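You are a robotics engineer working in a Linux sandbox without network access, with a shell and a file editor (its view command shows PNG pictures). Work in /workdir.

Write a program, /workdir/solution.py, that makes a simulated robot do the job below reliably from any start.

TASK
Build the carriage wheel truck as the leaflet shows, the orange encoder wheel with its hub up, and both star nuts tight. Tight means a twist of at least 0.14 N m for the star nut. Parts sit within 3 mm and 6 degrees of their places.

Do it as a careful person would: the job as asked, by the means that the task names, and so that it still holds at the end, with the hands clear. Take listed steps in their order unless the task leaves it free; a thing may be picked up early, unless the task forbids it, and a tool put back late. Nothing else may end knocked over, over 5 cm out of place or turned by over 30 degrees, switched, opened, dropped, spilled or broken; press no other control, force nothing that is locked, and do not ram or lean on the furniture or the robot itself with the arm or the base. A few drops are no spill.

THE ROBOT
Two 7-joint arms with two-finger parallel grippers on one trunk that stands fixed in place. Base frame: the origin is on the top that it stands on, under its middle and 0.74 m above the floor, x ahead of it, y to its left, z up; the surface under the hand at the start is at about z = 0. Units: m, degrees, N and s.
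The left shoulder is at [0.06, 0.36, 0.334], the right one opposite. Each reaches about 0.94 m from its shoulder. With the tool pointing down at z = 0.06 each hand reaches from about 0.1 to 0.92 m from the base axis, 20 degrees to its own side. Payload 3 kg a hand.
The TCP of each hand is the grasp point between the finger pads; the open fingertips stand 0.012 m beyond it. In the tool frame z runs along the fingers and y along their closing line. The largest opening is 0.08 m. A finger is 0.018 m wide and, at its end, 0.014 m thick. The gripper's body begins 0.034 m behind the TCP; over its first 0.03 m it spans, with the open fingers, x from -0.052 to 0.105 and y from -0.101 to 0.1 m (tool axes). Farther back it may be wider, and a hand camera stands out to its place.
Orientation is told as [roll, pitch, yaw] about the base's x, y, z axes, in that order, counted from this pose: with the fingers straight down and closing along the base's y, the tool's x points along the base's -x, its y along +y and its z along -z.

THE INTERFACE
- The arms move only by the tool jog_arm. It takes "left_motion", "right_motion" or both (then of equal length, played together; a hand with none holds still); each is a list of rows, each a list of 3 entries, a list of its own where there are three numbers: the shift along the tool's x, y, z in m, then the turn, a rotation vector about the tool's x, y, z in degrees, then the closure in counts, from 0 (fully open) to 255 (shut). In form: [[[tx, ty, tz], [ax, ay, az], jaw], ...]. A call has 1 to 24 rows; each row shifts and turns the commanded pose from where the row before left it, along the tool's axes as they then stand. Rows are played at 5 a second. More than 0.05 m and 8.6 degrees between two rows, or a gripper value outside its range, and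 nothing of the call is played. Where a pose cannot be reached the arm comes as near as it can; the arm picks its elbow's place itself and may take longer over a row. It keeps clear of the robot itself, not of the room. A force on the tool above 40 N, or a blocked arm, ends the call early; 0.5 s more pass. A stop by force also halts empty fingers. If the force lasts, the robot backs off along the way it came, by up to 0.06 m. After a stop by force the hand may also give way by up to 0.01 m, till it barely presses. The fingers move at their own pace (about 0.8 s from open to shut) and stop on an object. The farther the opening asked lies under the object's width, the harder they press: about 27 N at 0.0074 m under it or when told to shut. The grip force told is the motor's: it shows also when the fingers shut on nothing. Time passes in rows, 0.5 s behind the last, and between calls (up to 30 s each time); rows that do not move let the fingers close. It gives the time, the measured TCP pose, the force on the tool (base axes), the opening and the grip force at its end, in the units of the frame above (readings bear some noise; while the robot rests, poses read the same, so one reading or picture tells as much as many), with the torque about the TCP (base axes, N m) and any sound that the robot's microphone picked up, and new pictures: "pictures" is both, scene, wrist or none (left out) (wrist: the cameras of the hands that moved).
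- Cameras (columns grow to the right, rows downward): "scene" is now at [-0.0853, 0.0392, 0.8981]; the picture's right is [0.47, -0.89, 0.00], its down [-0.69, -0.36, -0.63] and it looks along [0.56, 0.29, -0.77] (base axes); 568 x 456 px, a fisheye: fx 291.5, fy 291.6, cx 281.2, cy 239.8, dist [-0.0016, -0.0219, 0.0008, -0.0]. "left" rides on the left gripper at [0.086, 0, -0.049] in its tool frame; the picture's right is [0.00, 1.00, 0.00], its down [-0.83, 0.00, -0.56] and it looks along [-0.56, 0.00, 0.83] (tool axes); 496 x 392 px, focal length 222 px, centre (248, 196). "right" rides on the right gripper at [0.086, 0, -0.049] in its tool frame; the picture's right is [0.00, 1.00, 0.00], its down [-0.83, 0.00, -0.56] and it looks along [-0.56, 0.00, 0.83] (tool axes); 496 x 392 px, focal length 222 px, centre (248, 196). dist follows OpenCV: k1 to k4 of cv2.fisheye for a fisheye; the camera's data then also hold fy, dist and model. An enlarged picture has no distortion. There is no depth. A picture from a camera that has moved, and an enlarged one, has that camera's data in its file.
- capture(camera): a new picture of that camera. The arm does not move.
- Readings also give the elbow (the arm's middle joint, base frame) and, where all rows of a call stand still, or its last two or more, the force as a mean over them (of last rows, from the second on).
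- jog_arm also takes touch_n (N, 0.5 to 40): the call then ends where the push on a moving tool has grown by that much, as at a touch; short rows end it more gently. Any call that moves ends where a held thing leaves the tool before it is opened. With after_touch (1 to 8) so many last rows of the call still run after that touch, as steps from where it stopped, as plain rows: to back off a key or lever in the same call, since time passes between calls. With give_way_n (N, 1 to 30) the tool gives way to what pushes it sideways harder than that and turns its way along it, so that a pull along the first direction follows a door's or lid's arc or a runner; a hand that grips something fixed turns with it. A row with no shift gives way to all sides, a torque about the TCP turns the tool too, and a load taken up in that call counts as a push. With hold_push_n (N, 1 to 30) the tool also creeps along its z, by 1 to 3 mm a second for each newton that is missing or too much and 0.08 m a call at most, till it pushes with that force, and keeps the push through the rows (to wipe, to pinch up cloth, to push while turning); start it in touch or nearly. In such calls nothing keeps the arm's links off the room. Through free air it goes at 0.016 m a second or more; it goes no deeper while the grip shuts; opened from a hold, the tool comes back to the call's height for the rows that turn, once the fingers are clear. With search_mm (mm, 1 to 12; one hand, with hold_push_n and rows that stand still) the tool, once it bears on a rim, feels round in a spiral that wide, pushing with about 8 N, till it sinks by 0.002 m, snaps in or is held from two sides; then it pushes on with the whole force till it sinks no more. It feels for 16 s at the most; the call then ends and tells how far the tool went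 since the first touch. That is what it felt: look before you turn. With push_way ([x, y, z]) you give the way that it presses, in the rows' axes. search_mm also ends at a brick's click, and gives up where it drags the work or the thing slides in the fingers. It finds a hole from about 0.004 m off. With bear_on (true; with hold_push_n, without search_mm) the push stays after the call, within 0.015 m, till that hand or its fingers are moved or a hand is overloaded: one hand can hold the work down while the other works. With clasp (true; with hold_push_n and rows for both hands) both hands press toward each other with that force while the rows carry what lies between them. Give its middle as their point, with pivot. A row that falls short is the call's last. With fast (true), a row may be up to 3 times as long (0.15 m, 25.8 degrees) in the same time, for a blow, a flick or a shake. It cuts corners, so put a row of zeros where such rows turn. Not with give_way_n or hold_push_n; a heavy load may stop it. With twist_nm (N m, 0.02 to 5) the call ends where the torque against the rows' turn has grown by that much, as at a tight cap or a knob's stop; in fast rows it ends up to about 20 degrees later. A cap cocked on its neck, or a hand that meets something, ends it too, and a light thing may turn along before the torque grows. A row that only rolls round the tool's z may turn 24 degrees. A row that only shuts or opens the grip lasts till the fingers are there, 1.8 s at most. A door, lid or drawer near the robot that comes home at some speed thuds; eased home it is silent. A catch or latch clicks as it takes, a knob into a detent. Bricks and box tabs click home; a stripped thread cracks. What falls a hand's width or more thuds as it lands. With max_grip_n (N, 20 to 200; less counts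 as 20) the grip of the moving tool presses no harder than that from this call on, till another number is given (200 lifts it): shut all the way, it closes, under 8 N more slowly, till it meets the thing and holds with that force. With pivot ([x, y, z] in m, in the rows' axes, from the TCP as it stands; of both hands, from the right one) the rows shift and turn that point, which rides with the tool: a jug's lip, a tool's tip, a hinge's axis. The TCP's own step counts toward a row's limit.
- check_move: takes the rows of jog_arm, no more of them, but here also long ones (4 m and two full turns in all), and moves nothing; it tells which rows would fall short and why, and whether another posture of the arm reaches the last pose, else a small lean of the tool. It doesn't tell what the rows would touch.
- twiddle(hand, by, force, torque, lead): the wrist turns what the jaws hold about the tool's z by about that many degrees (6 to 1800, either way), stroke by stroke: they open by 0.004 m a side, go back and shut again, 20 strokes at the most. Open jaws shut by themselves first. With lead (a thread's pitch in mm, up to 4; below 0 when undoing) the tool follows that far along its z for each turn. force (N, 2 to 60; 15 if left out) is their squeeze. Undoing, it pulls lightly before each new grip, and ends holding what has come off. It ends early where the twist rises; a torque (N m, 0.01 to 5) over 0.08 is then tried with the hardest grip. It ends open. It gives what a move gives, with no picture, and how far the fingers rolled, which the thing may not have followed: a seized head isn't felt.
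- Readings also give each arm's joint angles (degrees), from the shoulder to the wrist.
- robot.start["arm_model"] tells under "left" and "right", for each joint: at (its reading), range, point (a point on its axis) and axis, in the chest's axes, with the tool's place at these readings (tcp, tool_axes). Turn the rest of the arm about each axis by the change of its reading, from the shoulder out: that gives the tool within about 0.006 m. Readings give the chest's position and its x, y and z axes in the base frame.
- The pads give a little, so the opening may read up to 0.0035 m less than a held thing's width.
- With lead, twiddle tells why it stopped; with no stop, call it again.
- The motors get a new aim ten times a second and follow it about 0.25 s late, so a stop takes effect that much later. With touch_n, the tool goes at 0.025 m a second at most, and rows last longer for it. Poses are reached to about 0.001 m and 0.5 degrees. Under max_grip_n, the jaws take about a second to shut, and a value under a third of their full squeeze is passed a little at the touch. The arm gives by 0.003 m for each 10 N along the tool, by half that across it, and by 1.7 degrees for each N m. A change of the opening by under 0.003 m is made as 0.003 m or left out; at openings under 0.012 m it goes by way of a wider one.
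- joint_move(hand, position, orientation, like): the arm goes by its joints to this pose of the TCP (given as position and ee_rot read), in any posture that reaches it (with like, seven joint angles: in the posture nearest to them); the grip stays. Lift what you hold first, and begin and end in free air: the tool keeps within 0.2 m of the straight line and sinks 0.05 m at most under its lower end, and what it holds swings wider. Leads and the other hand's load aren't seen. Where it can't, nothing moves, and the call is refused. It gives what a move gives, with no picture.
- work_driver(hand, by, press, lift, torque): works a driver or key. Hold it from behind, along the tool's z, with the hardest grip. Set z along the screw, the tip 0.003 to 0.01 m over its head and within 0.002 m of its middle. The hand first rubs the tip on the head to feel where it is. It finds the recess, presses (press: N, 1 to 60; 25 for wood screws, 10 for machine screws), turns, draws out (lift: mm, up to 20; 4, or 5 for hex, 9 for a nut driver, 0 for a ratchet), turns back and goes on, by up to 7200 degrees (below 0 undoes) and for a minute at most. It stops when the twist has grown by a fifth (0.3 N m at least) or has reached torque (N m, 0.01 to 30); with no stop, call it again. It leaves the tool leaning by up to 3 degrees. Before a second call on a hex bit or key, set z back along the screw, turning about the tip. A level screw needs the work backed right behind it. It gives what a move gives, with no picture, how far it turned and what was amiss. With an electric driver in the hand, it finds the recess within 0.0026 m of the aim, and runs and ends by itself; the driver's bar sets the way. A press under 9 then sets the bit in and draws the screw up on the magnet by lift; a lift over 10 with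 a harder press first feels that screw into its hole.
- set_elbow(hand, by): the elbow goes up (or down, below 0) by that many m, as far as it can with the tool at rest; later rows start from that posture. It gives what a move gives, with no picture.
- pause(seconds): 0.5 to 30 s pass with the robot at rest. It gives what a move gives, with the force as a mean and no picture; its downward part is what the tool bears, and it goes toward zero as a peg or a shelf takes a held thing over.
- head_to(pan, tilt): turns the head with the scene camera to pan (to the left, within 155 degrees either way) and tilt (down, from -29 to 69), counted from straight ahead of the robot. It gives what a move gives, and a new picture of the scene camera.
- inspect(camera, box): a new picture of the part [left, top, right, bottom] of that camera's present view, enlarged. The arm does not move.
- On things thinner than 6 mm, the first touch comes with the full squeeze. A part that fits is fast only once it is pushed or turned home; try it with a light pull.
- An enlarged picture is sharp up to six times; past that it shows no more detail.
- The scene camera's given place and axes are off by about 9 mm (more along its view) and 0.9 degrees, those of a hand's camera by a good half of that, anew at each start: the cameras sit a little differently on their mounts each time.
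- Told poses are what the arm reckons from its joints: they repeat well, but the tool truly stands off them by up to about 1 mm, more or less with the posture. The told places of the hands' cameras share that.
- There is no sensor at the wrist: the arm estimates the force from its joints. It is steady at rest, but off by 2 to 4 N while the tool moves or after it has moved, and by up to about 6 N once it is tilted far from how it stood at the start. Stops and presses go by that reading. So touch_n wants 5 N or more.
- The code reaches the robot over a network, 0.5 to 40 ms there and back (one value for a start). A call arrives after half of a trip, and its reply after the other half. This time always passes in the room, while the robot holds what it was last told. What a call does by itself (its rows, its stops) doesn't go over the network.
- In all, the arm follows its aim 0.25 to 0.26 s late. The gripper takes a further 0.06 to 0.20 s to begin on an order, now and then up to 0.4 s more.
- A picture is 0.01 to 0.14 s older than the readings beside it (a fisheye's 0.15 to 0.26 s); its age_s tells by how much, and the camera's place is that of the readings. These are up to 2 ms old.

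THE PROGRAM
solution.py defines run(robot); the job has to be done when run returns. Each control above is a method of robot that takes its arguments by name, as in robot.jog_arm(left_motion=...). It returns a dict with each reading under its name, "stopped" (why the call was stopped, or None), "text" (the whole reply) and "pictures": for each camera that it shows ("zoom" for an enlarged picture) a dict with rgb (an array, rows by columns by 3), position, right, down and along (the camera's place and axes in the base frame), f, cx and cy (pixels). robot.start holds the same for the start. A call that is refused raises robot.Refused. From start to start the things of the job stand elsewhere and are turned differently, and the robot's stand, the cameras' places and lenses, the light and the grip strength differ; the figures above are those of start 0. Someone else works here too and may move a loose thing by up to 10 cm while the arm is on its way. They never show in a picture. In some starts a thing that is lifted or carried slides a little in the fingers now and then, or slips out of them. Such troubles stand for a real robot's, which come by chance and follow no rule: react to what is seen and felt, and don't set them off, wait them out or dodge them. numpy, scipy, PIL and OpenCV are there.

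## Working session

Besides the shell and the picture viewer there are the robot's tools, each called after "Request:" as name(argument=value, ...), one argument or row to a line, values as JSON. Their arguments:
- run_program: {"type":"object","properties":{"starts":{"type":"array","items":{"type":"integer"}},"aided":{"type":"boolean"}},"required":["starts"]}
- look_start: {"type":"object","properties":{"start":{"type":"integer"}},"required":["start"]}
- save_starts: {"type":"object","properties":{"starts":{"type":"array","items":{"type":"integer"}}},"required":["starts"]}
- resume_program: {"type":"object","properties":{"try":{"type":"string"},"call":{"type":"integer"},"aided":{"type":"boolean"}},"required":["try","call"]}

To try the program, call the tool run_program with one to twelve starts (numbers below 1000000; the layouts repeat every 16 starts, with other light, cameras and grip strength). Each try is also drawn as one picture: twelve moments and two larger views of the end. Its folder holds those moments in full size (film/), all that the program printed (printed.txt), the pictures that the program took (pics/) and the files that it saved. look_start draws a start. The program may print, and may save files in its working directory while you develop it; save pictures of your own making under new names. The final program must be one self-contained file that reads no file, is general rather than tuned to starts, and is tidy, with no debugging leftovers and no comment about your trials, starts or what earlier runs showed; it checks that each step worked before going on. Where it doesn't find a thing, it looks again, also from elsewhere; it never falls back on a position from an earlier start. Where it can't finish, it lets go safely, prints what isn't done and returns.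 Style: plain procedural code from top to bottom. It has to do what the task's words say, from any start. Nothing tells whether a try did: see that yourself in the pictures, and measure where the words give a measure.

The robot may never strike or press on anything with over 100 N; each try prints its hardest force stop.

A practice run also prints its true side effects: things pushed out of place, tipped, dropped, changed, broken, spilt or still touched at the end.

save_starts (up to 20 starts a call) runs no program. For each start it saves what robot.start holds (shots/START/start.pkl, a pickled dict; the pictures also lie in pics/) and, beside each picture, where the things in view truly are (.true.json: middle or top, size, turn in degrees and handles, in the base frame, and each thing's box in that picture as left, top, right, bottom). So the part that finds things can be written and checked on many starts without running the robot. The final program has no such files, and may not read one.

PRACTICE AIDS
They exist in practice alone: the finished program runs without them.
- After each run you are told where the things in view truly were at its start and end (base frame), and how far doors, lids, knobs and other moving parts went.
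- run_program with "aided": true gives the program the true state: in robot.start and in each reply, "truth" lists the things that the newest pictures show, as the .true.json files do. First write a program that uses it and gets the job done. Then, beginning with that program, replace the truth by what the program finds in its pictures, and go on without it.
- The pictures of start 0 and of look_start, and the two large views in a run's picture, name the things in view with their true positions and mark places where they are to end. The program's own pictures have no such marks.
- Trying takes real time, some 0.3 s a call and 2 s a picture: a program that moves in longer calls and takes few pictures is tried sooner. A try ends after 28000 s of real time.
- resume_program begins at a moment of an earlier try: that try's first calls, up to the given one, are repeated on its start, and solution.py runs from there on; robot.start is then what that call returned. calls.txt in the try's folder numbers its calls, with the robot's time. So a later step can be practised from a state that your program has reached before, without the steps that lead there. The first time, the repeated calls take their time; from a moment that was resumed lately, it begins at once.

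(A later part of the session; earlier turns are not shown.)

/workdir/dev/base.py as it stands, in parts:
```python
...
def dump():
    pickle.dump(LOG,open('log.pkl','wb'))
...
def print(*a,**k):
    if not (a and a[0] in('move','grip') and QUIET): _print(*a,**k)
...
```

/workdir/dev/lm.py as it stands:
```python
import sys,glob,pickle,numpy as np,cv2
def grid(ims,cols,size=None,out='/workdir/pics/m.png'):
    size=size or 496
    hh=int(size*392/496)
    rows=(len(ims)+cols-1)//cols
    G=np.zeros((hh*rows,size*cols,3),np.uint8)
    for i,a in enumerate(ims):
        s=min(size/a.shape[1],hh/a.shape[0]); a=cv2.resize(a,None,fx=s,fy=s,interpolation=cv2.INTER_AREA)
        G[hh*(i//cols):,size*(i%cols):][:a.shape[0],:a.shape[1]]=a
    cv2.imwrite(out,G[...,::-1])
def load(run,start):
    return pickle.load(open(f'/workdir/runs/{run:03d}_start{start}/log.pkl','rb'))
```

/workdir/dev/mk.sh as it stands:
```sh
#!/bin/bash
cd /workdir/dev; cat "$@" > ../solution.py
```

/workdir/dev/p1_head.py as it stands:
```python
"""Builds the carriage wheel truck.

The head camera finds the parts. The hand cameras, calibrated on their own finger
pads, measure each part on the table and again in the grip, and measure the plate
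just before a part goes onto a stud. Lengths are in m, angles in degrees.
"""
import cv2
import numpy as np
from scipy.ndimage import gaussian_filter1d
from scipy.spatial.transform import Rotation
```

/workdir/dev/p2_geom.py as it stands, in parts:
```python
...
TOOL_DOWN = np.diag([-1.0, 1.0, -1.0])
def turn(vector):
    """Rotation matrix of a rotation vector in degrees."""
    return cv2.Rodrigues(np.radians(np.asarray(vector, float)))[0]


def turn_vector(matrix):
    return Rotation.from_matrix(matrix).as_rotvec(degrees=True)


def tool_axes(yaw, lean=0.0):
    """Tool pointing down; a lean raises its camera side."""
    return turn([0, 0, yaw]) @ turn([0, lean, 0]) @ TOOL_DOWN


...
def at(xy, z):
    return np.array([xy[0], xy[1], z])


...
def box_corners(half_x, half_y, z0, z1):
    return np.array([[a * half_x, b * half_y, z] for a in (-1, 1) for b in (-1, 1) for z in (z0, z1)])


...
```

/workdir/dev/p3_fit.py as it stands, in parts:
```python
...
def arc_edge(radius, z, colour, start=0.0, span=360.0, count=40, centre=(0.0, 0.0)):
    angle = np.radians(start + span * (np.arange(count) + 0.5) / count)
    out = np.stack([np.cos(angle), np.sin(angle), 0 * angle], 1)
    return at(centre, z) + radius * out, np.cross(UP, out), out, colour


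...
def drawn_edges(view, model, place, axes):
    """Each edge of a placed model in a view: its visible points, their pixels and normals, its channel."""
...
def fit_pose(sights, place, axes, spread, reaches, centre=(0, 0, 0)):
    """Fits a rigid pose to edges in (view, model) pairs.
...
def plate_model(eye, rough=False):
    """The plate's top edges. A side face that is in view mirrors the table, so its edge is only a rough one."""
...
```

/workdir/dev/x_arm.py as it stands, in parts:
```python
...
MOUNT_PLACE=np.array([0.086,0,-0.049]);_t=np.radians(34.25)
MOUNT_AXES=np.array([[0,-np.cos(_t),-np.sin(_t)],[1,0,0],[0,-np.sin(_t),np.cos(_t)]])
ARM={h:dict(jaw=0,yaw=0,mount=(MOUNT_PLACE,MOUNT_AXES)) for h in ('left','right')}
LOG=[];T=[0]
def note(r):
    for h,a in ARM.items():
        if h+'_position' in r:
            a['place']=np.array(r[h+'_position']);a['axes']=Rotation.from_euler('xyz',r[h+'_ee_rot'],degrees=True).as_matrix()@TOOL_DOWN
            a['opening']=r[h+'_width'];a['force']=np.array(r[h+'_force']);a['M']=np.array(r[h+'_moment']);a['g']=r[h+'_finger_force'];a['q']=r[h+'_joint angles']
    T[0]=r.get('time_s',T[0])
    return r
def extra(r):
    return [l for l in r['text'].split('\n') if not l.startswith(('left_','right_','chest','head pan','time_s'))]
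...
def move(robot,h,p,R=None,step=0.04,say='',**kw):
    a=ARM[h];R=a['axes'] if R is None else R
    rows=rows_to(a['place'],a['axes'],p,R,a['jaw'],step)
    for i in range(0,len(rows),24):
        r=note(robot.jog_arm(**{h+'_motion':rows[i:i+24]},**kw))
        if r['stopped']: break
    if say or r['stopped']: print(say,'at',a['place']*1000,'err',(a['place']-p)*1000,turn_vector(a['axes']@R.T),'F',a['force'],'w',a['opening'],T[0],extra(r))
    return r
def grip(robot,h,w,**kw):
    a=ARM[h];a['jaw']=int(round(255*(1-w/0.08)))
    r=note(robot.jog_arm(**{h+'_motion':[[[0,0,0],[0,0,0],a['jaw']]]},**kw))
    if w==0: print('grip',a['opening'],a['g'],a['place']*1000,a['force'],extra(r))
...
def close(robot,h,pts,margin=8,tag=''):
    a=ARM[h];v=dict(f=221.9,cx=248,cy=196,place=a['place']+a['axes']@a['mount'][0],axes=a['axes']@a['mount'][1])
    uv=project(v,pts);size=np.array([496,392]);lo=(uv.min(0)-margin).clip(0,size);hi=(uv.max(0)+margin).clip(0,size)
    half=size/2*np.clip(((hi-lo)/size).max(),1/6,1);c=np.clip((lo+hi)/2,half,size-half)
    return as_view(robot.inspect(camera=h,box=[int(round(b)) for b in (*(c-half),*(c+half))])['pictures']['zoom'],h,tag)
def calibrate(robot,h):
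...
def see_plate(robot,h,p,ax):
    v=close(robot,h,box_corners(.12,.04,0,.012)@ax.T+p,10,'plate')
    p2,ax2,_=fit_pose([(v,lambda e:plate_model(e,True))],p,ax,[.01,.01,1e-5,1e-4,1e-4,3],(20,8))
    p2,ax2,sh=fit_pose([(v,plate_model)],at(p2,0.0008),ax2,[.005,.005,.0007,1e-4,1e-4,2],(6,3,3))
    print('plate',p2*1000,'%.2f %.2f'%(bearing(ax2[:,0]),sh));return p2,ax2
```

View /workdir/pics/m.png

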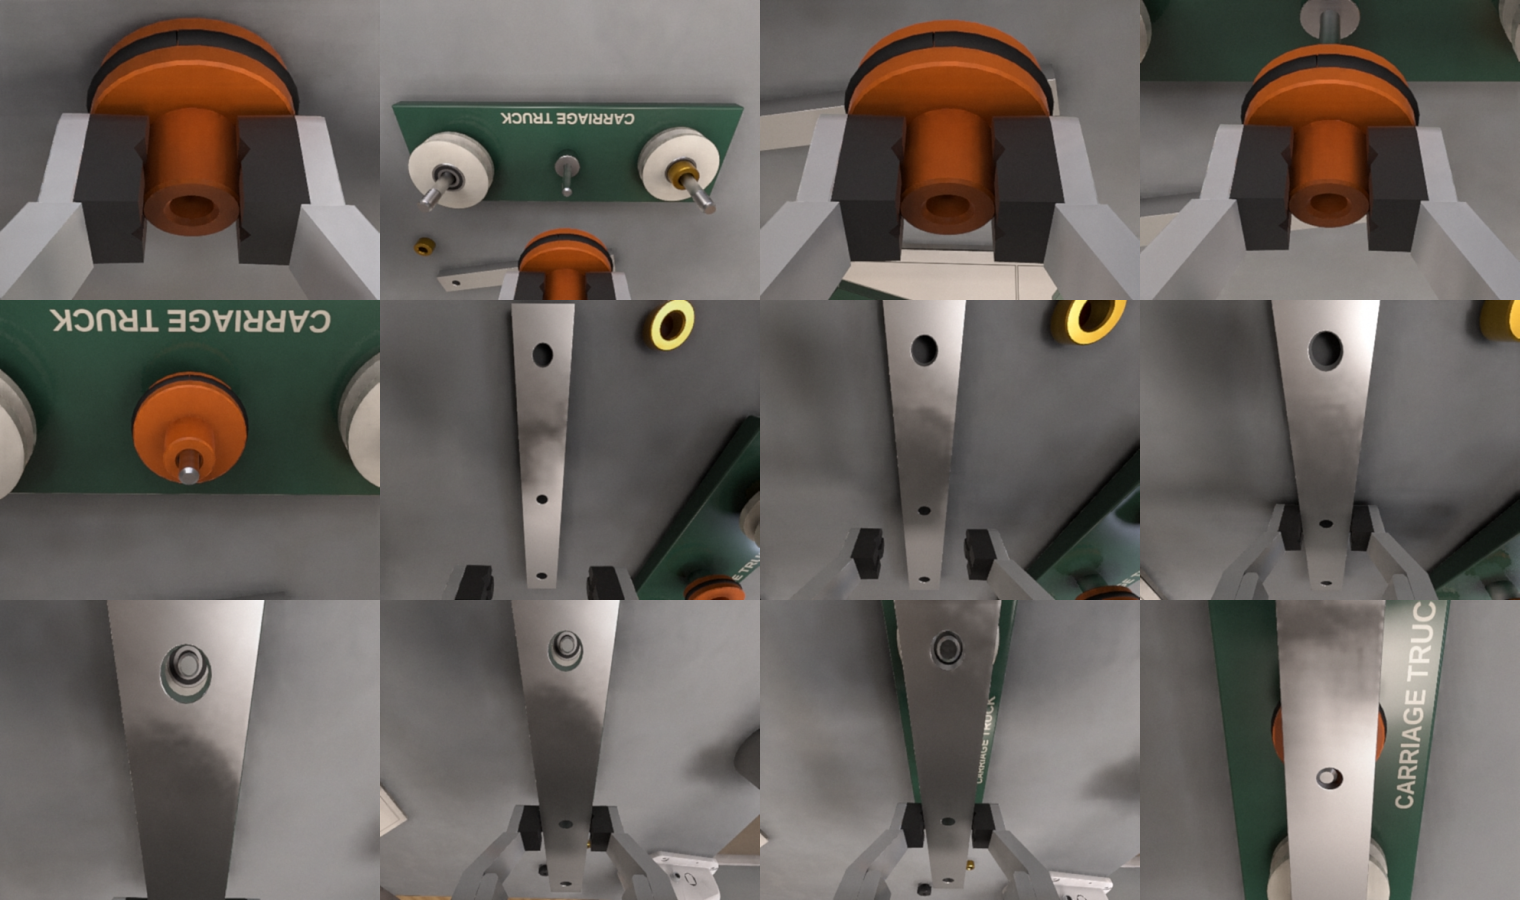

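```bash
cd /workdir/dev; cat > e6.py <<'EOF'
def go(robot):
    note(robot.start);h='right';a=ARM[h]
    note(robot.pause(seconds=0.5))
    grip(robot,h,.08)
    move(robot,h,[.3,-.1,.2],tool_axes(0));calibrate(robot,h)
    pp,pa=np.array([.27,-.023,0]),turn([0,0,-88])
    xy=(.357,-.42);k=1
    R=tool_axes(0);p=at(xy,0.0008);D=.032;H=.016
    move(robot,h,[.38,-.25,.15],R);grip(robot,h,.05)
    move(robot,h,at(xy,.135),R)
    box=box_corners(.018,.018,0,H)
    close(robot,h,box+p,8,'table nut')
    move(robot,h,at(xy,.08),R);close(robot,h,box+p,8,'table nut')
    g=at(p,.017)
    move(robot,h,g+[0,0,.025],R);move(robot,h,g+[0,0,.025],R);close(robot,h,box+p,8,'low nut')
    move(robot,h,g,R,say='down',touch_n=8)
    grip(robot,h,0)
    held=(p-a['place'])@a['axes'];print('held',held*1000)
    close(robot,h,box+p,8,'gripped nut')
    move(robot,h,at(a['place'],.135),R,say='up')
    move(robot,h,[.38,-.25,.15],R)
    move(robot,h,at(pp,.135),R)
    pp,pa=see_plate(robot,h,pp,pa);stud=pp+pa[:,0]*.08*k
    close(robot,h,box+a['place']+a['axes']@held,8,'held nut')
    tip=.076
    tg=lambda z: at(stud,z+stud[2])-R@held
    move(robot,h,tg(tip+.012),R,say='over');move(robot,h,tg(tip+.003),R,say='over2')
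    close(robot,h,box+at(stud,tip),20,'over nut')
    move(robot,h,tg(.065),R,say='nut down',touch_n=6,step=0.003)
    close(robot,h,box+at(stud,tip),20,'nut on')
    for i in range(8):
        r=note(robot.twiddle(hand=h,by=1800 if i else 720,force=15,torque=0.2,lead=1.25))
        print('tw',a['place']*1000,r[h+'_ee_rot'],a['force'],a['M'],a['opening'],T[0],r['stopped'],extra(r))
        close(robot,h,box+at(stud,.065),20,'nut tw')
        if r['stopped']: break
    grip(robot,h,.06)
    move(robot,h,at(a['place'],.135));see_plate(robot,h,pp,pa)
EOF
./mk.sh p1_head.py p2_geom.py p3_fit.py x_arm.py e6.py
```

```text
(no output)
```

Request:
resume_program(
  try="010_start13",
  call=182,
  aided=true,
)

```text
start 13: the program crashed; ended at 162 s after 0 calls; force stops 0; side effects: none; picture: runs/011_start13/film.png
truly, at the start (base frame, m): truck plate middle [0.27, -0.023, 0.038], turned -88.0 degrees; brass spacer middle [0.441, 0.19, 0.005], turned -42.0 degrees; grooved wheel middle [0.387, 0.122, 0.009], turned -180.0 degrees; brass spacer middle [0.428, -0.195, 0.005], turned -180.0 degrees; grooved wheel middle [0.154, 0.019, 0.009], turned -131.0 degrees; encoder wheel middle [0.398, -0.259, 0.013], turned -172.0 degrees; keeper bar middle [0.412, -0.064, 0.005], turned -77.0 degrees; star nut middle [0.307, 0.352, 0.008], turned 7.0 degrees; star nut middle [0.357, -0.42, 0.008], turned 146.0 degrees; leaflet middle [0.64, -0.038, 0.133], turned -90.0 degrees
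truly, at the end (base frame, m): truck plate middle [0.27, -0.023, 0.038], turned -88.0 degrees; brass spacer middle [0.267, 0.057, 0.037], turned -67.0 degrees; brass spacer middle [0.221, 0.237, 0.005], turned -79.0 degrees; grooved wheel middle [0.267, 0.057, 0.023], turned 163.0 degrees; brass spacer middle [0.379, -0.165, 0.005], turned -179.0 degrees; grooved wheel middle [0.274, -0.103, 0.033], turned 138.0 degrees; encoder wheel middle [0.27, -0.023, 0.039], turned -177.0 degrees; keeper bar middle [0.269, -0.023, 0.056], turned -88.0 degrees; star nut middle [0.307, 0.352, 0.008], turned 7.0 degrees; star nut middle [0.357, -0.42, 0.008], turned 146.0 degrees; leaflet middle [0.64, -0.038, 0.133], turned -90.0 degrees
Traceback (most recent call last):
KeyError: 'run'
```

```bash
cd /workdir/dev; cat > x_run.py <<'EOF'
def run(robot):
    try: go(robot)
    finally: pickle.dump(LOG,open('log.pkl','wb'))
EOF
./mk.sh p1_head.py p2_geom.py p3_fit.py x_arm.py x_run.py e6.py
```

```text
(no output)
```

Request:
resume_program(
  try="010_start13",
  call=182,
  aided=true,
)

```text
start 13: the program ran to its end; ended at 212 s after 33 calls; force stops 0; side effects: none; picture: runs/012_start13/film.png
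truly, at the start (base frame, m): truck plate middle [0.27, -0.023, 0.038], turned -88.0 degrees; brass spacer middle [0.441, 0.19, 0.005], turned -42.0 degrees; grooved wheel middle [0.387, 0.122, 0.009], turned -180.0 degrees; brass spacer middle [0.428, -0.195, 0.005], turned -180.0 degrees; grooved wheel middle [0.154, 0.019, 0.009], turned -131.0 degrees; encoder wheel middle [0.398, -0.259, 0.013], turned -172.0 degrees; keeper bar middle [0.412, -0.064, 0.005], turned -77.0 degrees; star nut middle [0.307, 0.352, 0.008], turned 7.0 degrees; star nut middle [0.357, -0.42, 0.008], turned 146.0 degrees; leaflet middle [0.64, -0.038, 0.133], turned -90.0 degrees
truly, at the end (base frame, m): truck plate middle [0.27, -0.023, 0.038], turned -88.0 degrees; brass spacer middle [0.221, 0.237, 0.005], turned -79.0 degrees; grooved wheel middle [0.267, 0.057, 0.023], turned 163.0 degrees; brass spacer middle [0.379, -0.165, 0.005], turned -179.0 degrees; grooved wheel middle [0.274, -0.103, 0.033], turned 138.0 degrees; encoder wheel middle [0.27, -0.023, 0.039], turned -177.0 degrees; keeper bar middle [0.269, -0.023, 0.056], turned -88.0 degrees; star nut middle [0.307, 0.352, 0.008], turned 7.0 degrees; star nut middle [0.281, -0.062, 0.069], turned -75.0 degrees; leaflet middle [0.64, -0.038, 0.133], turned -90.0 degrees
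calib right 1.0 1.0 [-1.52  0.92 -1.28] [-0.27 -0.07  0.38]
down at [ 357.5 -420.6   17.3] err [ 0.5 -0.6  0.3] [0.  0.2 0. ] F [-1.5 -0.4  0.4] w 0.05 177.5 ["right joints allow a turn about the tool's z of: [190.0, -260.0]"]
grip 0.0311 29.5 [ 357.5 -420.3   17.4] [-0.5 -1.3  1.9] ["right joints allow a turn about the tool's z of: [190.0, -260.0]"]
held [ 0.56  0.27 16.6 ]
up at [ 357.5 -419.9  135.1] err [0.  0.4 0.1] [ 0.2  0.1 -0. ] F [ 0.4 -1.3 -0.5] w 0.0311 181.9 ["right joints allow a turn about the tool's z of: [170.0, -230.0]"]
plate [271.22 -22.2   -0.11] -87.95 0.24
over at [ 274.6 -103.2  104.4] err [-0.04 -0.78 -0.08] [-0.2  0.  -0.2] F [ 0.5 -0.3 -2.2] w 0.0311 186.5 ["right joints allow a turn about the tool's z of: [110.0, -250.0]"]
over2 at [ 274.2 -101.9   95.2] err [-0.44  0.52 -0.28] [ 0.2 -0.  -0.1] F [ 0.9 -0.9 -0.3] w 0.0311 187.2 ["right joints allow a turn about the tool's z of: [110.0, -250.0]"]
nut down at [ 274.5 -101.9   91.9] err [-0.14  0.52 10.42] [ 0.2 -0.  -0.1] F [ 1.1  0.1 -1.2] w 0.0311 188.3 ["right joints allow a turn about the tool's z of: [110.0, -250.0]", "stopped in row 3 (right hand): the force on the tool changed by as much as was asked; the commanded pose now lies on the row's line, as far along as the tool got"]
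tw [ 273.4 -100.8   90.2] [0.1, -0.1, 89.9] [ 0.1 -0.9 -0.3] [ 0.08 -0.01  0.01] 0.0 210.2 the grip shut on nothing ['fingers rolled: 90.0', 'strokes: 2', 'stopped: the grip shut on nothing']
plate [270.03 -22.72   0.29] -87.99 0.77
```

```bash
cd /workdir/dev; python3 -c "
from lm import *
L=load(12,13)
for i,l in enumerate(L): print(i,l['tag'],end='; ')
grid([L[i]['rgb'] for i in range(3,len(L))],4,400)
"
```

```text
0 pads; 1 pads; 2 pads; 3 table nut; 4 table nut; 5 low nut; 6 gripped nut; 7 plate; 8 held nut; 9 over nut; 10 nut on; 11 nut tw; 12 plate; 
```

View /workdir/pics/m.png

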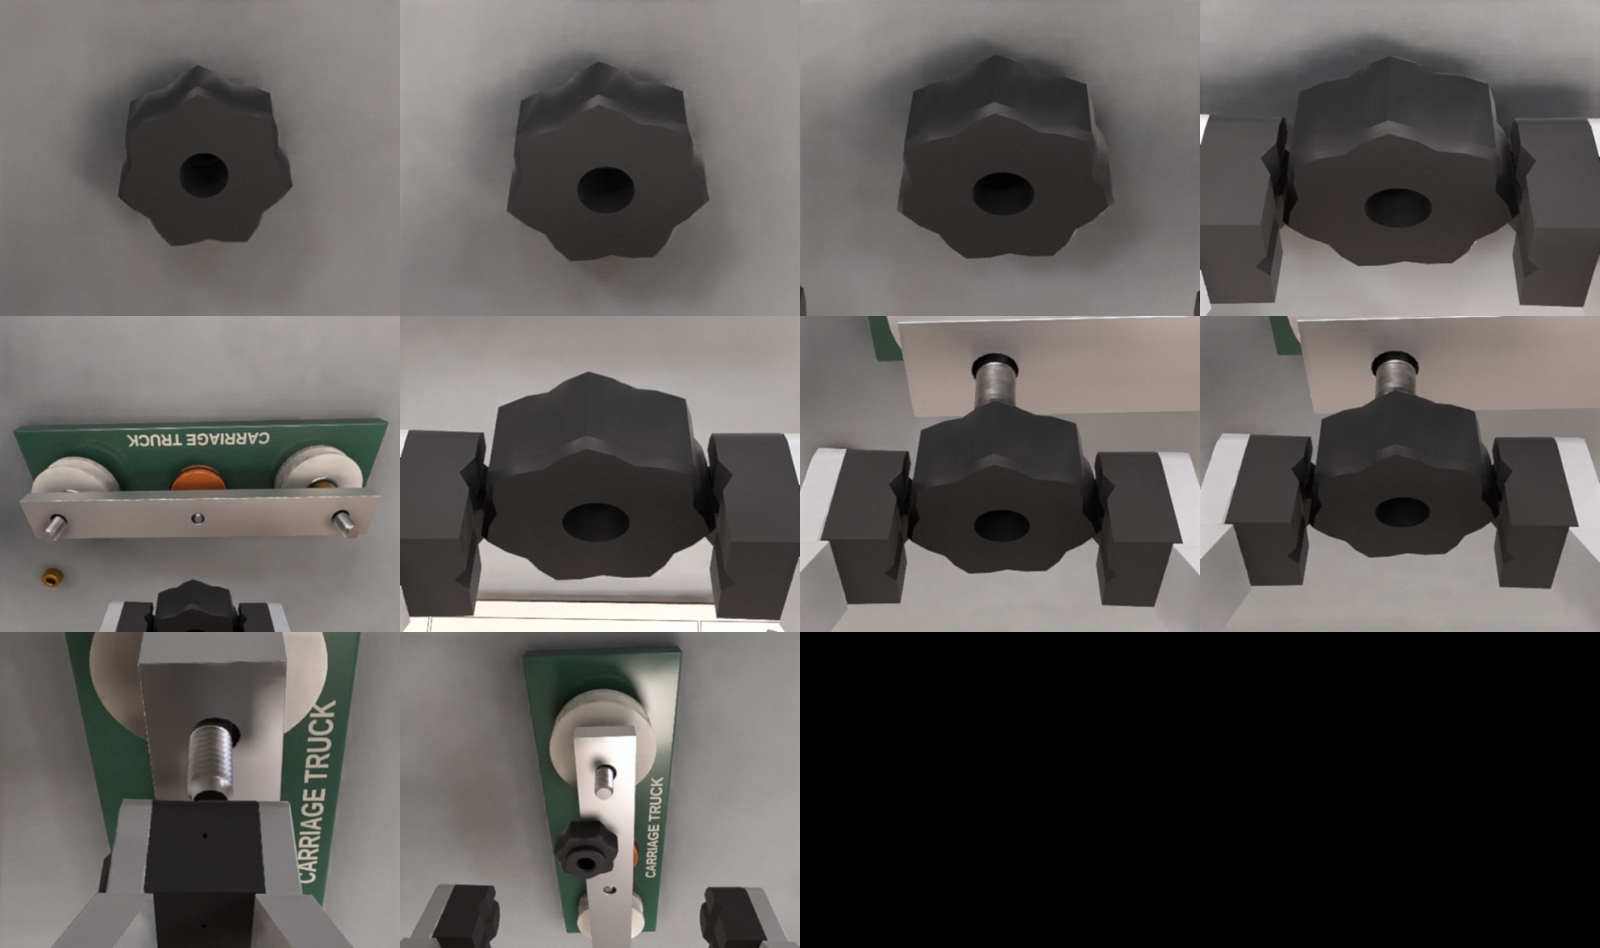

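```bash
cd /workdir/dev; tail -22 ../runs/012_start13/calls.txt | cut -c1-100; cat > e7.py <<'EOF'
def go(robot):
    note(robot.start);h='right';a=ARM[h]
    note(robot.pause(seconds=0.5));a['jaw']=255
    p=np.array([-1.52,.92,-1.28])*-1e-3;ax=turn([-.27,-.07,.38]);a['mount']=(ax.T@(MOUNT_PLACE-p),ax.T@MOUNT_AXES)
    R=tool_axes(0)
    def show(t,p): print(t,(a['place']-p)*1000,turn_vector(a['axes']@R.T))
    def raw(d,n=1,**kw): note(robot.jog_arm(right_motion=[[(R.T@np.array(d)/n).tolist(),[0,0,0],255]]*n,**kw))
    P=np.array([.3,-.1,.135]);move(robot,h,P,R);show('first',P)
    for i in range(3): raw([0,0,0]);show('zero',P)
    for i in range(6): move(robot,h,P,R);show('corr',P)
    P=a['place'].copy()
    for i in range(6): raw([0,0,-.004]);P=P+[0,0,-.004];show('down4',P)
    for i in range(6): raw([0,0,.004]);P=P+[0,0,.004];show('up4',P)
    for i in range(5): raw([0.0004,0,0]);P=P+[.0004,0,0];show('x.4',P)
    for i in range(5): raw([0,0.0004,0]);P=P+[0,.0004,0];show('y.4',P)
    for i in range(4):
        s=-1 if i%2==0 else 1
        raw([0,0,.02*s],10,touch_n=8);P=P+[0,0,.02*s];show('slow20',P)
    for dx in (.056,.045,.066):
      for z in (.135,.16):
        move(robot,h,[.27+dx,-.023,z],R)
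        see_plate(robot,h,np.array([.27,-.023,0]),turn([0,0,-88]))
EOF
./mk.sh p1_head.py p2_geom.py p3_fit.py x_arm.py x_run.py e7.py
```

```text
194 173.6 s inspect
195 175.3 s jog_arm
196 176.0 s jog_arm
197 176.0 s inspect
198 177.5 s jog_arm
199 179.1 s jog_arm
200 179.1 s inspect
201 181.9 s jog_arm
202 183.4 s jog_arm
203 185.3 s jog_arm
204 185.3 s inspect
205 185.3 s inspect
206 186.5 s jog_arm
207 187.2 s jog_arm
208 187.2 s inspect
209 188.3 s jog_arm
210 188.3 s inspect
211 210.2 s twiddle
212 210.2 s inspect
213 211.5 s jog_arm
214 212.4 s jog_arm
215 212.4 s inspect
```

Request:
resume_program(
  try="012_start13",
  call=205,
  aided=true,
)

```text
start 13: the program ran to its end; ended at 224 s after 49 calls; force stops 0; side effects: wt nut1 is still touched; picture: runs/013_start13/film.png
truly, at the start (base frame, m): truck plate middle [0.27, -0.023, 0.038], turned -88.0 degrees; brass spacer middle [0.441, 0.19, 0.005], turned -42.0 degrees; grooved wheel middle [0.387, 0.122, 0.009], turned -180.0 degrees; brass spacer middle [0.428, -0.195, 0.005], turned -180.0 degrees; grooved wheel middle [0.154, 0.019, 0.009], turned -131.0 degrees; encoder wheel middle [0.398, -0.259, 0.013], turned -172.0 degrees; keeper bar middle [0.412, -0.064, 0.005], turned -77.0 degrees; star nut middle [0.307, 0.352, 0.008], turned 7.0 degrees; star nut middle [0.357, -0.42, 0.008], turned 146.0 degrees; leaflet middle [0.64, -0.038, 0.133], turned -90.0 degrees
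truly, at the end (base frame, m): truck plate middle [0.27, -0.023, 0.038], turned -88.0 degrees; grooved wheel middle [0.267, 0.057, 0.023], turned 163.0 degrees; brass spacer middle [0.379, -0.165, 0.005], turned -179.0 degrees; grooved wheel middle [0.274, -0.103, 0.033], turned 138.0 degrees; encoder wheel middle [0.27, -0.023, 0.039], turned -177.0 degrees; keeper bar middle [0.269, -0.023, 0.056], turned -88.0 degrees; star nut middle [0.307, 0.352, 0.008], turned 7.0 degrees; star nut middle [0.335, -0.023, 0.152], turned 146.0 degrees; leaflet middle [0.64, -0.038, 0.133], turned -90.0 degrees
first [-0.5 -0.9  0. ] [-0.2  0.  -0.2]
zero [-0.5 -0.8 -0.1] [-0.1  0.  -0.2]
zero [-0.5 -0.8 -0.1] [-0.1  0.  -0.2]
zero [-0.5 -0.8 -0.1] [-0.1  0.  -0.2]
corr [0.4 0.3 0. ] [-0.1  0.  -0.2]
corr [ 0.4  0.3 -0.1] [0.3 0.  0.2]
corr [-0.4 -0.4 -0.2] [-0.2 -0.   0.2]
corr [0.3 0.1 0.7] [ 0.3 -0.  -0.3]
corr [ 0.2  0.4 -0.9] [-0.2 -0.   0.2]
corr [-0.4 -0.6  0.7] [-0.2  0.  -0.3]
down4 [ 0.2  0.2 -0.1] [-0.2  0.  -0.3]
down4 [ 0.1  0.2 -0.7] [-0.2  0.1 -0.3]
down4 [-0.1  0.4 -0.3] [-0.2  0.  -0.3]
down4 [ 0.2  0.4 -0.1] [-0.2  0.1 -0.3]
down4 [0.  0.5 0.4] [-0.2  0.1 -0.3]
down4 [ 0.   0.3 -0.3] [-0.2  0.1 -0.3]
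up4 [ 0.   0.2 -0.1] [-0.2  0.  -0.3]
up4 [ 0.   0.2 -0.6] [-0.2  0.  -0.3]
up4 [-0.3  0.4 -0.1] [-0.2  0.  -0.3]
up4 [-0.2  0.4 -0.1] [-0.2  0.1 -0.3]
up4 [-0.2  0.3  0. ] [-0.2  0.  -0.3]
up4 [-0.1  0.8 -0.2] [-0.2  0.  -0.3]
x.4 [-0.4  0.8 -0.2] [-0.2  0.  -0.3]
x.4 [ 0.1  0.5 -0.2] [-0.2  0.  -0.3]
x.4 [-0.3  0.5 -0.2] [-0.2  0.  -0.3]
x.4 [ 0.4  0.7 -0.4] [-0.2  0.  -0.3]
x.4 [-0.1  0.6 -0.4] [-0.2  0.  -0.3]
y.4 [-0.1  0.3 -0.4] [-0.2  0.  -0.3]
y.4 [-0.1 -0.1 -0.4] [-0.2  0.  -0.3]
y.4 [-0.   0.5 -0.3] [-0.2  0.  -0.3]
y.4 [-0.1  0.2 -0.4] [-0.2  0.  -0.3]
y.4 [-0.  -0.3 -0.4] [-0.2  0.  -0.3]
slow20 [ 0.2  0.7 -0.2] [-0.2  0.  -0.3]
slow20 [-0.4  0.5 -0.2] [-0.2  0.  -0.3]
slow20 [-0.2  0.6 -0.6] [-0.2  0.  -0.3]
slow20 [ 0.2  0.5 -0.1] [-0.2  0.  -0.3]
plate [269.75 -21.65  -0.09] -87.71 0.82
plate [269.36 -23.89   0.45] -87.88 0.84
plate [269.47 -23.27   0.12] -87.80 0.78
plate [269.24 -23.69  -0.03] -87.87 0.84
plate [269.78 -23.09  -0.28] -87.94 0.77
plate [268.93 -23.75   0.1 ] -87.84 0.83
```

```bash
cat /workdir/runs/013_start13/printed.txt
```

```text
first [-0.5 -0.9  0. ] [-0.2  0.  -0.2]
zero [-0.5 -0.8 -0.1] [-0.1  0.  -0.2]
zero [-0.5 -0.8 -0.1] [-0.1  0.  -0.2]
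zero [-0.5 -0.8 -0.1] [-0.1  0.  -0.2]
corr [0.4 0.3 0. ] [-0.1  0.  -0.2]
corr [ 0.4  0.3 -0.1] [0.3 0.  0.2]
corr [-0.4 -0.4 -0.2] [-0.2 -0.   0.2]
corr [0.3 0.1 0.7] [ 0.3 -0.  -0.3]
corr [ 0.2  0.4 -0.9] [-0.2 -0.   0.2]
corr [-0.4 -0.6  0.7] [-0.2  0.  -0.3]
down4 [ 0.2  0.2 -0.1] [-0.2  0.  -0.3]
down4 [ 0.1  0.2 -0.7] [-0.2  0.1 -0.3]
down4 [-0.1  0.4 -0.3] [-0.2  0.  -0.3]
down4 [ 0.2  0.4 -0.1] [-0.2  0.1 -0.3]
down4 [0.  0.5 0.4] [-0.2  0.1 -0.3]
down4 [ 0.   0.3 -0.3] [-0.2  0.1 -0.3]
up4 [ 0.   0.2 -0.1] [-0.2  0.  -0.3]
up4 [ 0.   0.2 -0.6] [-0.2  0.  -0.3]
up4 [-0.3  0.4 -0.1] [-0.2  0.  -0.3]
up4 [-0.2  0.4 -0.1] [-0.2  0.1 -0.3]
up4 [-0.2  0.3  0. ] [-0.2  0.  -0.3]
up4 [-0.1  0.8 -0.2] [-0.2  0.  -0.3]
x.4 [-0.4  0.8 -0.2] [-0.2  0.  -0.3]
x.4 [ 0.1  0.5 -0.2] [-0.2  0.  -0.3]
x.4 [-0.3  0.5 -0.2] [-0.2  0.  -0.3]
x.4 [ 0.4  0.7 -0.4] [-0.2  0.  -0.3]
x.4 [-0.1  0.6 -0.4] [-0.2  0.  -0.3]
y.4 [-0.1  0.3 -0.4] [-0.2  0.  -0.3]
y.4 [-0.1 -0.1 -0.4] [-0.2  0.  -0.3]
y.4 [-0.   0.5 -0.3] [-0.2  0.  -0.3]
y.4 [-0.1  0.2 -0.4] [-0.2  0.  -0.3]
y.4 [-0.  -0.3 -0.4] [-0.2  0.  -0.3]
slow20 [ 0.2  0.7 -0.2] [-0.2  0.  -0.3]
slow20 [-0.4  0.5 -0.2] [-0.2  0.  -0.3]
slow20 [-0.2  0.6 -0.6] [-0.2  0.  -0.3]
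slow20 [ 0.2  0.5 -0.1] [-0.2  0.  -0.3]
plate [269.75 -21.65  -0.09] -87.71 0.82
plate [269.36 -23.89   0.45] -87.88 0.84
plate [269.47 -23.27   0.12] -87.80 0.78
plate [269.24 -23.69  -0.03] -87.87 0.84
plate [269.78 -23.09  -0.28] -87.94 0.77
plate [268.93 -23.75   0.1 ] -87.84 0.83
```

```bash
cd /workdir/dev; cat > ov.py <<'EOF'
exec(open('/workdir/dev/p1_head.py').read());exec(open('/workdir/dev/p2_geom.py').read());exec(open('/workdir/dev/p3_fit.py').read())
from lm import *
np.set_printoptions(suppress=True,precision=2,linewidth=200)
def overlay(v,model,p,ax,s=1.5,reach=4):
    im=cv2.resize(v['rgb'],None,fx=s,fy=s,interpolation=cv2.INTER_CUBIC)
    for _,px,n,c in drawn_edges(v,model,p,ax):
        for q in px: cv2.circle(im,(int(q[0]*s*16-8),int(q[1]*s*16-8)),12,(255,0,0),-1,cv2.LINE_AA,4)
    return im
EOF
cat > t3.py <<'EOF'
from ov import *
L=load(13,13);ims=[]
for v in L:
    p2,ax2,_=fit_pose([(v,lambda e:plate_model(e,True))],np.array([.27,-.023,0]),turn([0,0,-88]),[.01,.01,1e-5,1e-4,1e-4,3],(20,8))
    p2,ax2,sh=fit_pose([(v,plate_model)],at(p2,0.0008),ax2,[.005,.005,.0007,1e-4,1e-4,2],(6,3,3))
    print(p2*1000,sh,v['tool'][0]*1000,turn_vector(v['tool'][1]@TOOL_DOWN))
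    ims.append(overlay(v,plate_model,p2,ax2))
grid(ims[:4],2,744)
EOF
OMP_NUM_THREADS=1 python3 t3.py
```

```text
[269.75 -21.65  -0.09] 0.8194444444444444 [326.  -23.2 134.9] [0.4 0.1 0.2]
[269.36 -23.89   0.45] 0.8402777777777778 [326.  -23.4 160.5] [-0.1 -0.   0.2]
[269.47 -23.27   0.12] 0.7847222222222222 [314.9 -22.3 134.9] [-0.1 -0.1 -0.3]
[269.24 -23.69  -0.03] 0.8402777777777778 [314.4 -23.5 159.7] [0.  0.  0.2]
[269.78 -23.09  -0.28] 0.7727272727272727 [336.2 -22.6 134.5] [-0.1  0.  -0.4]
[268.93 -23.75   0.1 ] 0.8294573643410853 [335.7 -22.7 160.8] [-0.1 -0.   0.2]
```

View /workdir/pics/m.png

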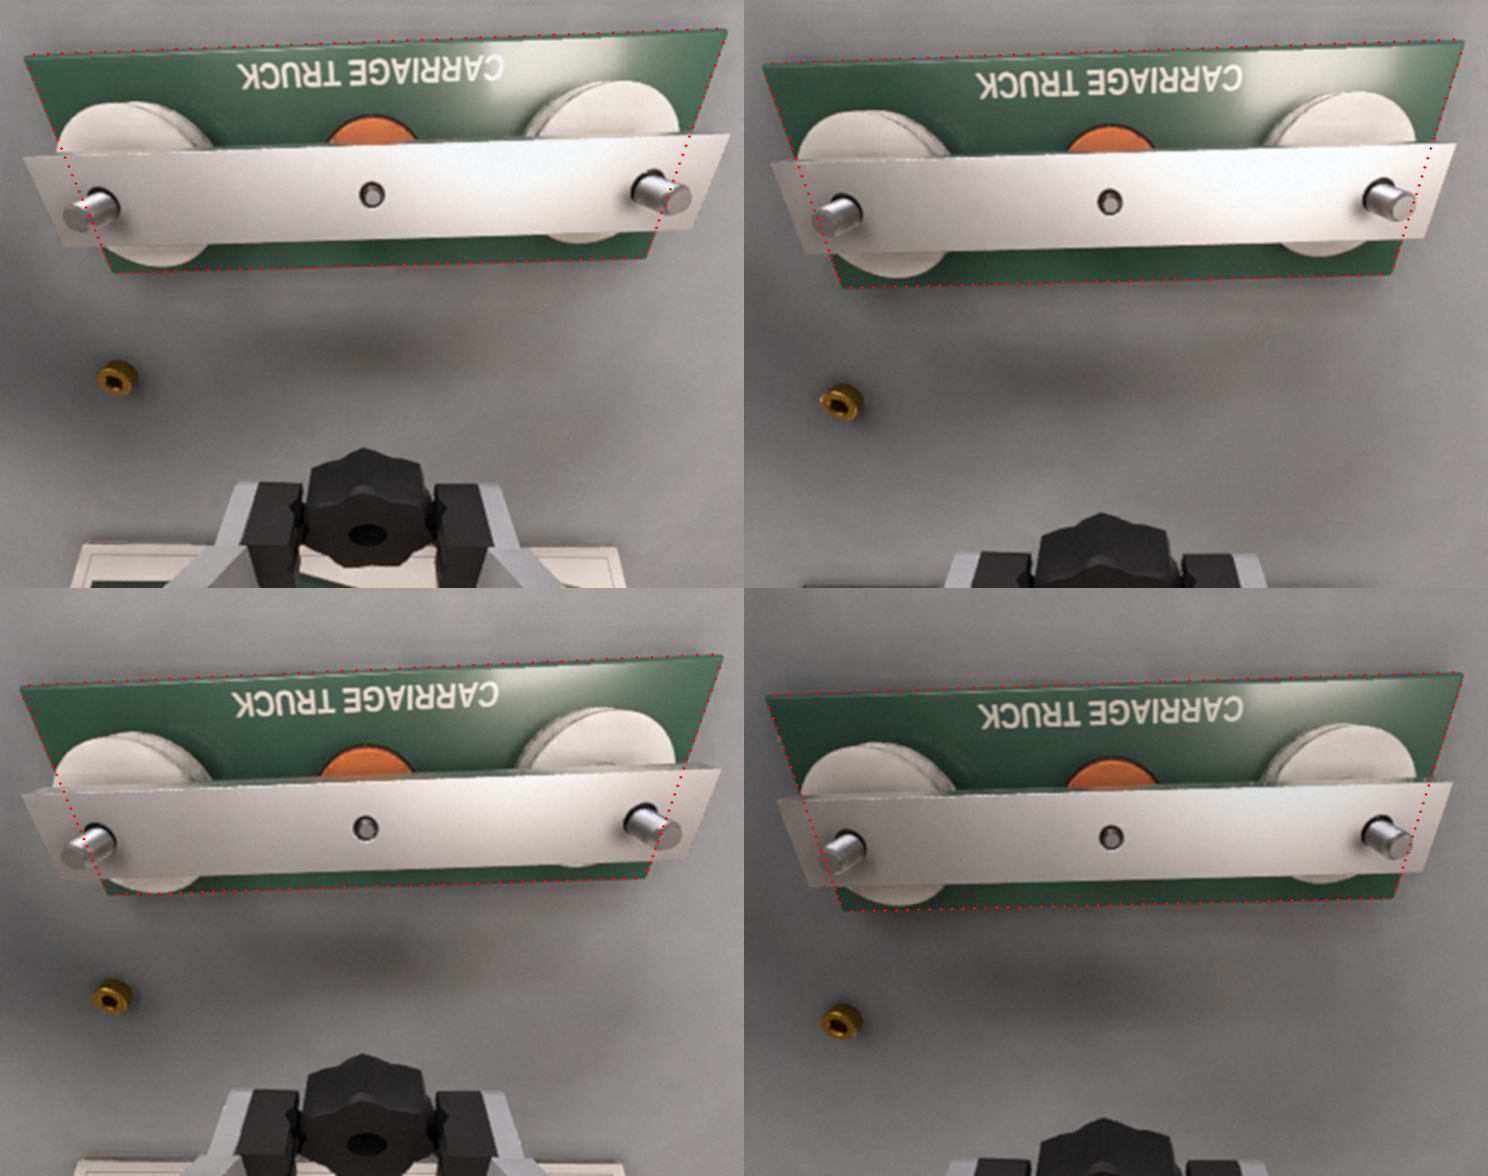

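```bash
cd /workdir/dev; cat > e7.py <<'EOF'
def go(robot):
    note(robot.start);h='right';a=ARM[h]
    note(robot.pause(seconds=0.5));a['jaw']=255
    p=np.array([-1.52,.92,-1.28])*-1e-3;ax=turn([-.27,-.07,.38]);a['mount']=(ax.T@(MOUNT_PLACE-p),ax.T@MOUNT_AXES)
    R=tool_axes(0);P=np.array([.322,-.023,.135])
    def see(t):
        print(t,(a['place']-P)*1000,turn_vector(a['axes']@R.T),end=' ')
        see_plate(robot,h,np.array([.27,-.023,0]),turn([0,0,-88]))
    for d in ([0,-.08,0],[0,.08,0],[.08,0,0],[-.06,0,0],[0,0,.05],[0,-.08,0]):
        move(robot,h,P+d,R);move(robot,h,P,R);see('moved')
        note(robot.pause(seconds=0.5));see('pause')
        move(robot,h,P,R);see('corr ')
        note(robot.pause(seconds=0.5));see('pause')
EOF
./mk.sh p1_head.py p2_geom.py p3_fit.py x_arm.py x_run.py e7.py
```

```text
(no output)
```

Request:
resume_program(
  try="012_start13",
  call=205,
  aided=true,
)

```text
start 13: the program ran to its end; ended at 216 s after 55 calls; force stops 0; side effects: wt nut1 is still touched; picture: runs/014_start13/film.png
truly, at the start (base frame, m): truck plate middle [0.27, -0.023, 0.038], turned -88.0 degrees; brass spacer middle [0.441, 0.19, 0.005], turned -42.0 degrees; grooved wheel middle [0.387, 0.122, 0.009], turned -180.0 degrees; brass spacer middle [0.428, -0.195, 0.005], turned -180.0 degrees; grooved wheel middle [0.154, 0.019, 0.009], turned -131.0 degrees; encoder wheel middle [0.398, -0.259, 0.013], turned -172.0 degrees; keeper bar middle [0.412, -0.064, 0.005], turned -77.0 degrees; star nut middle [0.307, 0.352, 0.008], turned 7.0 degrees; star nut middle [0.357, -0.42, 0.008], turned 146.0 degrees; leaflet middle [0.64, -0.038, 0.133], turned -90.0 degrees
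truly, at the end (base frame, m): truck plate middle [0.27, -0.023, 0.038], turned -88.0 degrees; grooved wheel middle [0.267, 0.057, 0.023], turned 163.0 degrees; brass spacer middle [0.379, -0.165, 0.005], turned -179.0 degrees; grooved wheel middle [0.274, -0.103, 0.033], turned 138.0 degrees; encoder wheel middle [0.27, -0.023, 0.039], turned -177.0 degrees; keeper bar middle [0.269, -0.023, 0.056], turned -88.0 degrees; star nut middle [0.307, 0.352, 0.008], turned 7.0 degrees; star nut middle [0.32, -0.023, 0.126], turned 145.0 degrees; leaflet middle [0.64, -0.038, 0.133], turned -90.0 degrees
moved [0.2 1.1 0.2] [ 0.3 -0.  -0.2] plate [269.16 -22.63  -0.22] -87.86 0.81
pause [0.1 0.6 0.2] [ 0.3 -0.  -0.2] plate [269.05 -23.07   0.17] -87.85 0.81
corr  [-0.8  0.4  0.3] [0.3 0.  0.3] plate [269.09 -23.26   0.29] -87.88 0.81
pause [-0.7  0.4  0.3] [0.3 0.  0.3] plate [269.19 -23.27   0.32] -87.85 0.81
moved [ 0.9 -0.4  0.3] [-0.2 -0.   0.1] plate [269.41 -24.73   0.95] -87.92 0.81
pause [ 0.9 -0.5  0. ] [-0.2 -0.   0.1] plate [269.34 -23.31   0.2 ] -87.89 0.82
corr  [-0.3  0.2  0.1] [0.3 0.  0.1] plate [269.26 -22.37   0.33] -87.91 0.81
pause [-0.4  0.   0. ] [0.3 0.  0.1] plate [269.02 -23.42   0.28] -87.86 0.81
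moved [-0.1 -0.2  0.5] [0.3 0.1 0.1] plate [268.38 -23.63   0.09] -87.87 0.82
pause [0.2 0.  0.5] [0.2 0.1 0.1] plate [269.27 -23.6    0.16] -87.87 0.81
corr  [-0.3  0.8  0.1] [-0.2  0.2 -0.3] plate [268.8  -22.4    0.05] -87.76 0.81
pause [-0.2  0.5  0.1] [-0.1  0.1 -0.3] plate [269.05 -23.3    0.06] -87.87 0.81
moved [ 0.1  0.3 -0.1] [0.1 0.1 0.1] plate [269.44 -23.26  -0.07] -87.93 0.82
pause [-0.4  0.2 -0.1] [0.1 0.1 0.1] plate [269.04 -23.19   0.08] -87.87 0.81
corr  [ 0.6  0.2 -0.1] [0.1 0.1 0.1] plate [269.08 -23.26   0.18] -87.86 0.82
pause [ 0.6  0.2 -0.1] [0.1 0.1 0.1] plate [269.06 -23.24   0.16] -87.88 0.81
moved [-0.4 -0.5  0. ] [0.1 0.1 0.1] plate [269.29 -22.79   0.25] -88.00 0.81
pause [-0.4 -0.5 -0.1] [0.1 0.1 0.1] plate [269.07 -23.24   0.17] -87.82 0.81
corr  [-0.3 -0.5 -0.1] [0.1 0.1 0.1] plate [269.18 -23.22   0.17] -87.82 0.80
pause [-0.4 -0.5 -0.1] [0.1 0.1 0.1] plate [269.07 -23.22   0.17] -87.82 0.80
moved [0.8 0.9 0.8] [0.2 0.2 0.1] plate [269.31 -23.35  -0.12] -87.84 0.82
pause [0.6 0.6 0.6] [0.2 0.2 0.1] plate [269.19 -23.42   0.18] -87.83 0.82
corr  [-0.6 -0.4 -0.5] [-0.2 -0.4 -0.4] plate [269.2  -23.53   0.05] -87.91 0.81
pause [-0.5 -0.5 -0.6] [-0.2 -0.3 -0.4] plate [269.12 -23.3    0.07] -87.85 0.81
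```

```bash
cd /workdir/dev; cat > e8.py <<'EOF'
def settle(robot): note(robot.pause(seconds=0.5))
def fine(robot,h,P,R,tol=.0003):
    a=ARM[h];move(robot,h,P,R);settle(robot)
    for i in range(6):
        e=P-a['place']
        if np.hypot(*e[:2])<tol: break
        note(robot.jog_arm(**{h+'_motion':[[(a['axes'].T@e*.6).tolist(),[0,0,0],a['jaw']]]}));settle(robot)
    print('fine',i,(a['place']-P)*1000)
def go(robot):
    note(robot.start);h='right';a=ARM[h]
    settle(robot);a['jaw']=255
    p=np.array([-1.52,.92,-1.28])*-1e-3;ax=turn([-.27,-.07,.38]);a['mount']=(ax.T@(MOUNT_PLACE-p),ax.T@MOUNT_AXES)
    def st(t,r): print(t,a['place']*1000,r[h+'_ee_rot'],'F',a['force'],'M',a['M'],a['opening'],a['q'][6],T[0],r['stopped'],extra(r))
    R=tool_axes(0);stud=np.array([.2721,-.1032,0])
    hp=a['place']+a['axes']@[0,0,.0174]
    v=close(robot,h,box_corners(.018,.018,0,.016)+hp,8,'held')
    q,qa,sh=fit_pose([(v,lambda e:[arc_edge(.0042,.016,'dark')])],hp,np.eye(3),[.002,.002,1e-5,1e-4,1e-4,1e-4],(25,12,5,3))
    held=(q-a['place'])@a['axes'];print('held',held*1000,sh)
    R=tool_axes(90)
    tg=lambda z: at(stud,z)-R@held
    move(robot,h,tg(.095),R);fine(robot,h,tg(.079),R)
    r=note(robot.jog_arm(right_motion=[[[0,0,.002],[0,0,0],255]]*7,touch_n=6));st('down',r)
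    close(robot,h,box_corners(.018,.018,0,.016)+at(stud,.07),20,'on')
    for i in range(4):
        r=note(robot.jog_arm(right_motion=[[[0,0,0],[0,0,15],255]]*4,hold_push_n=5,twist_nm=.2));st('roll',r)
    close(robot,h,box_corners(.018,.018,0,.016)+at(stud,.07),20,'on')
    r=note(robot.jog_arm(right_motion=[[[0,0,-.001],[0,0,0],255]]*4,touch_n=6));st('pull',r)
    r=note(robot.pause(seconds=.5));st('pause',r)
    for i in range(8):
        r=note(robot.twiddle(hand=h,by=1800 if i else 720,force=15,torque=0.2,lead=1.25));st('tw',r)
        close(robot,h,box_corners(.018,.018,0,.016)+at(stud,.065),20,'nut tw')
        if r['stopped']: break
    grip(robot,h,.06)
    move(robot,h,at(a['place'],.135));move(robot,h,[.322,-.023,.135],tool_axes(0));settle(robot);see_plate(robot,h,np.array([.27,-.023,0]),turn([0,0,-88]))
EOF
./mk.sh p1_head.py p2_geom.py p3_fit.py x_arm.py x_run.py e8.py
```

```text
(no output)
```

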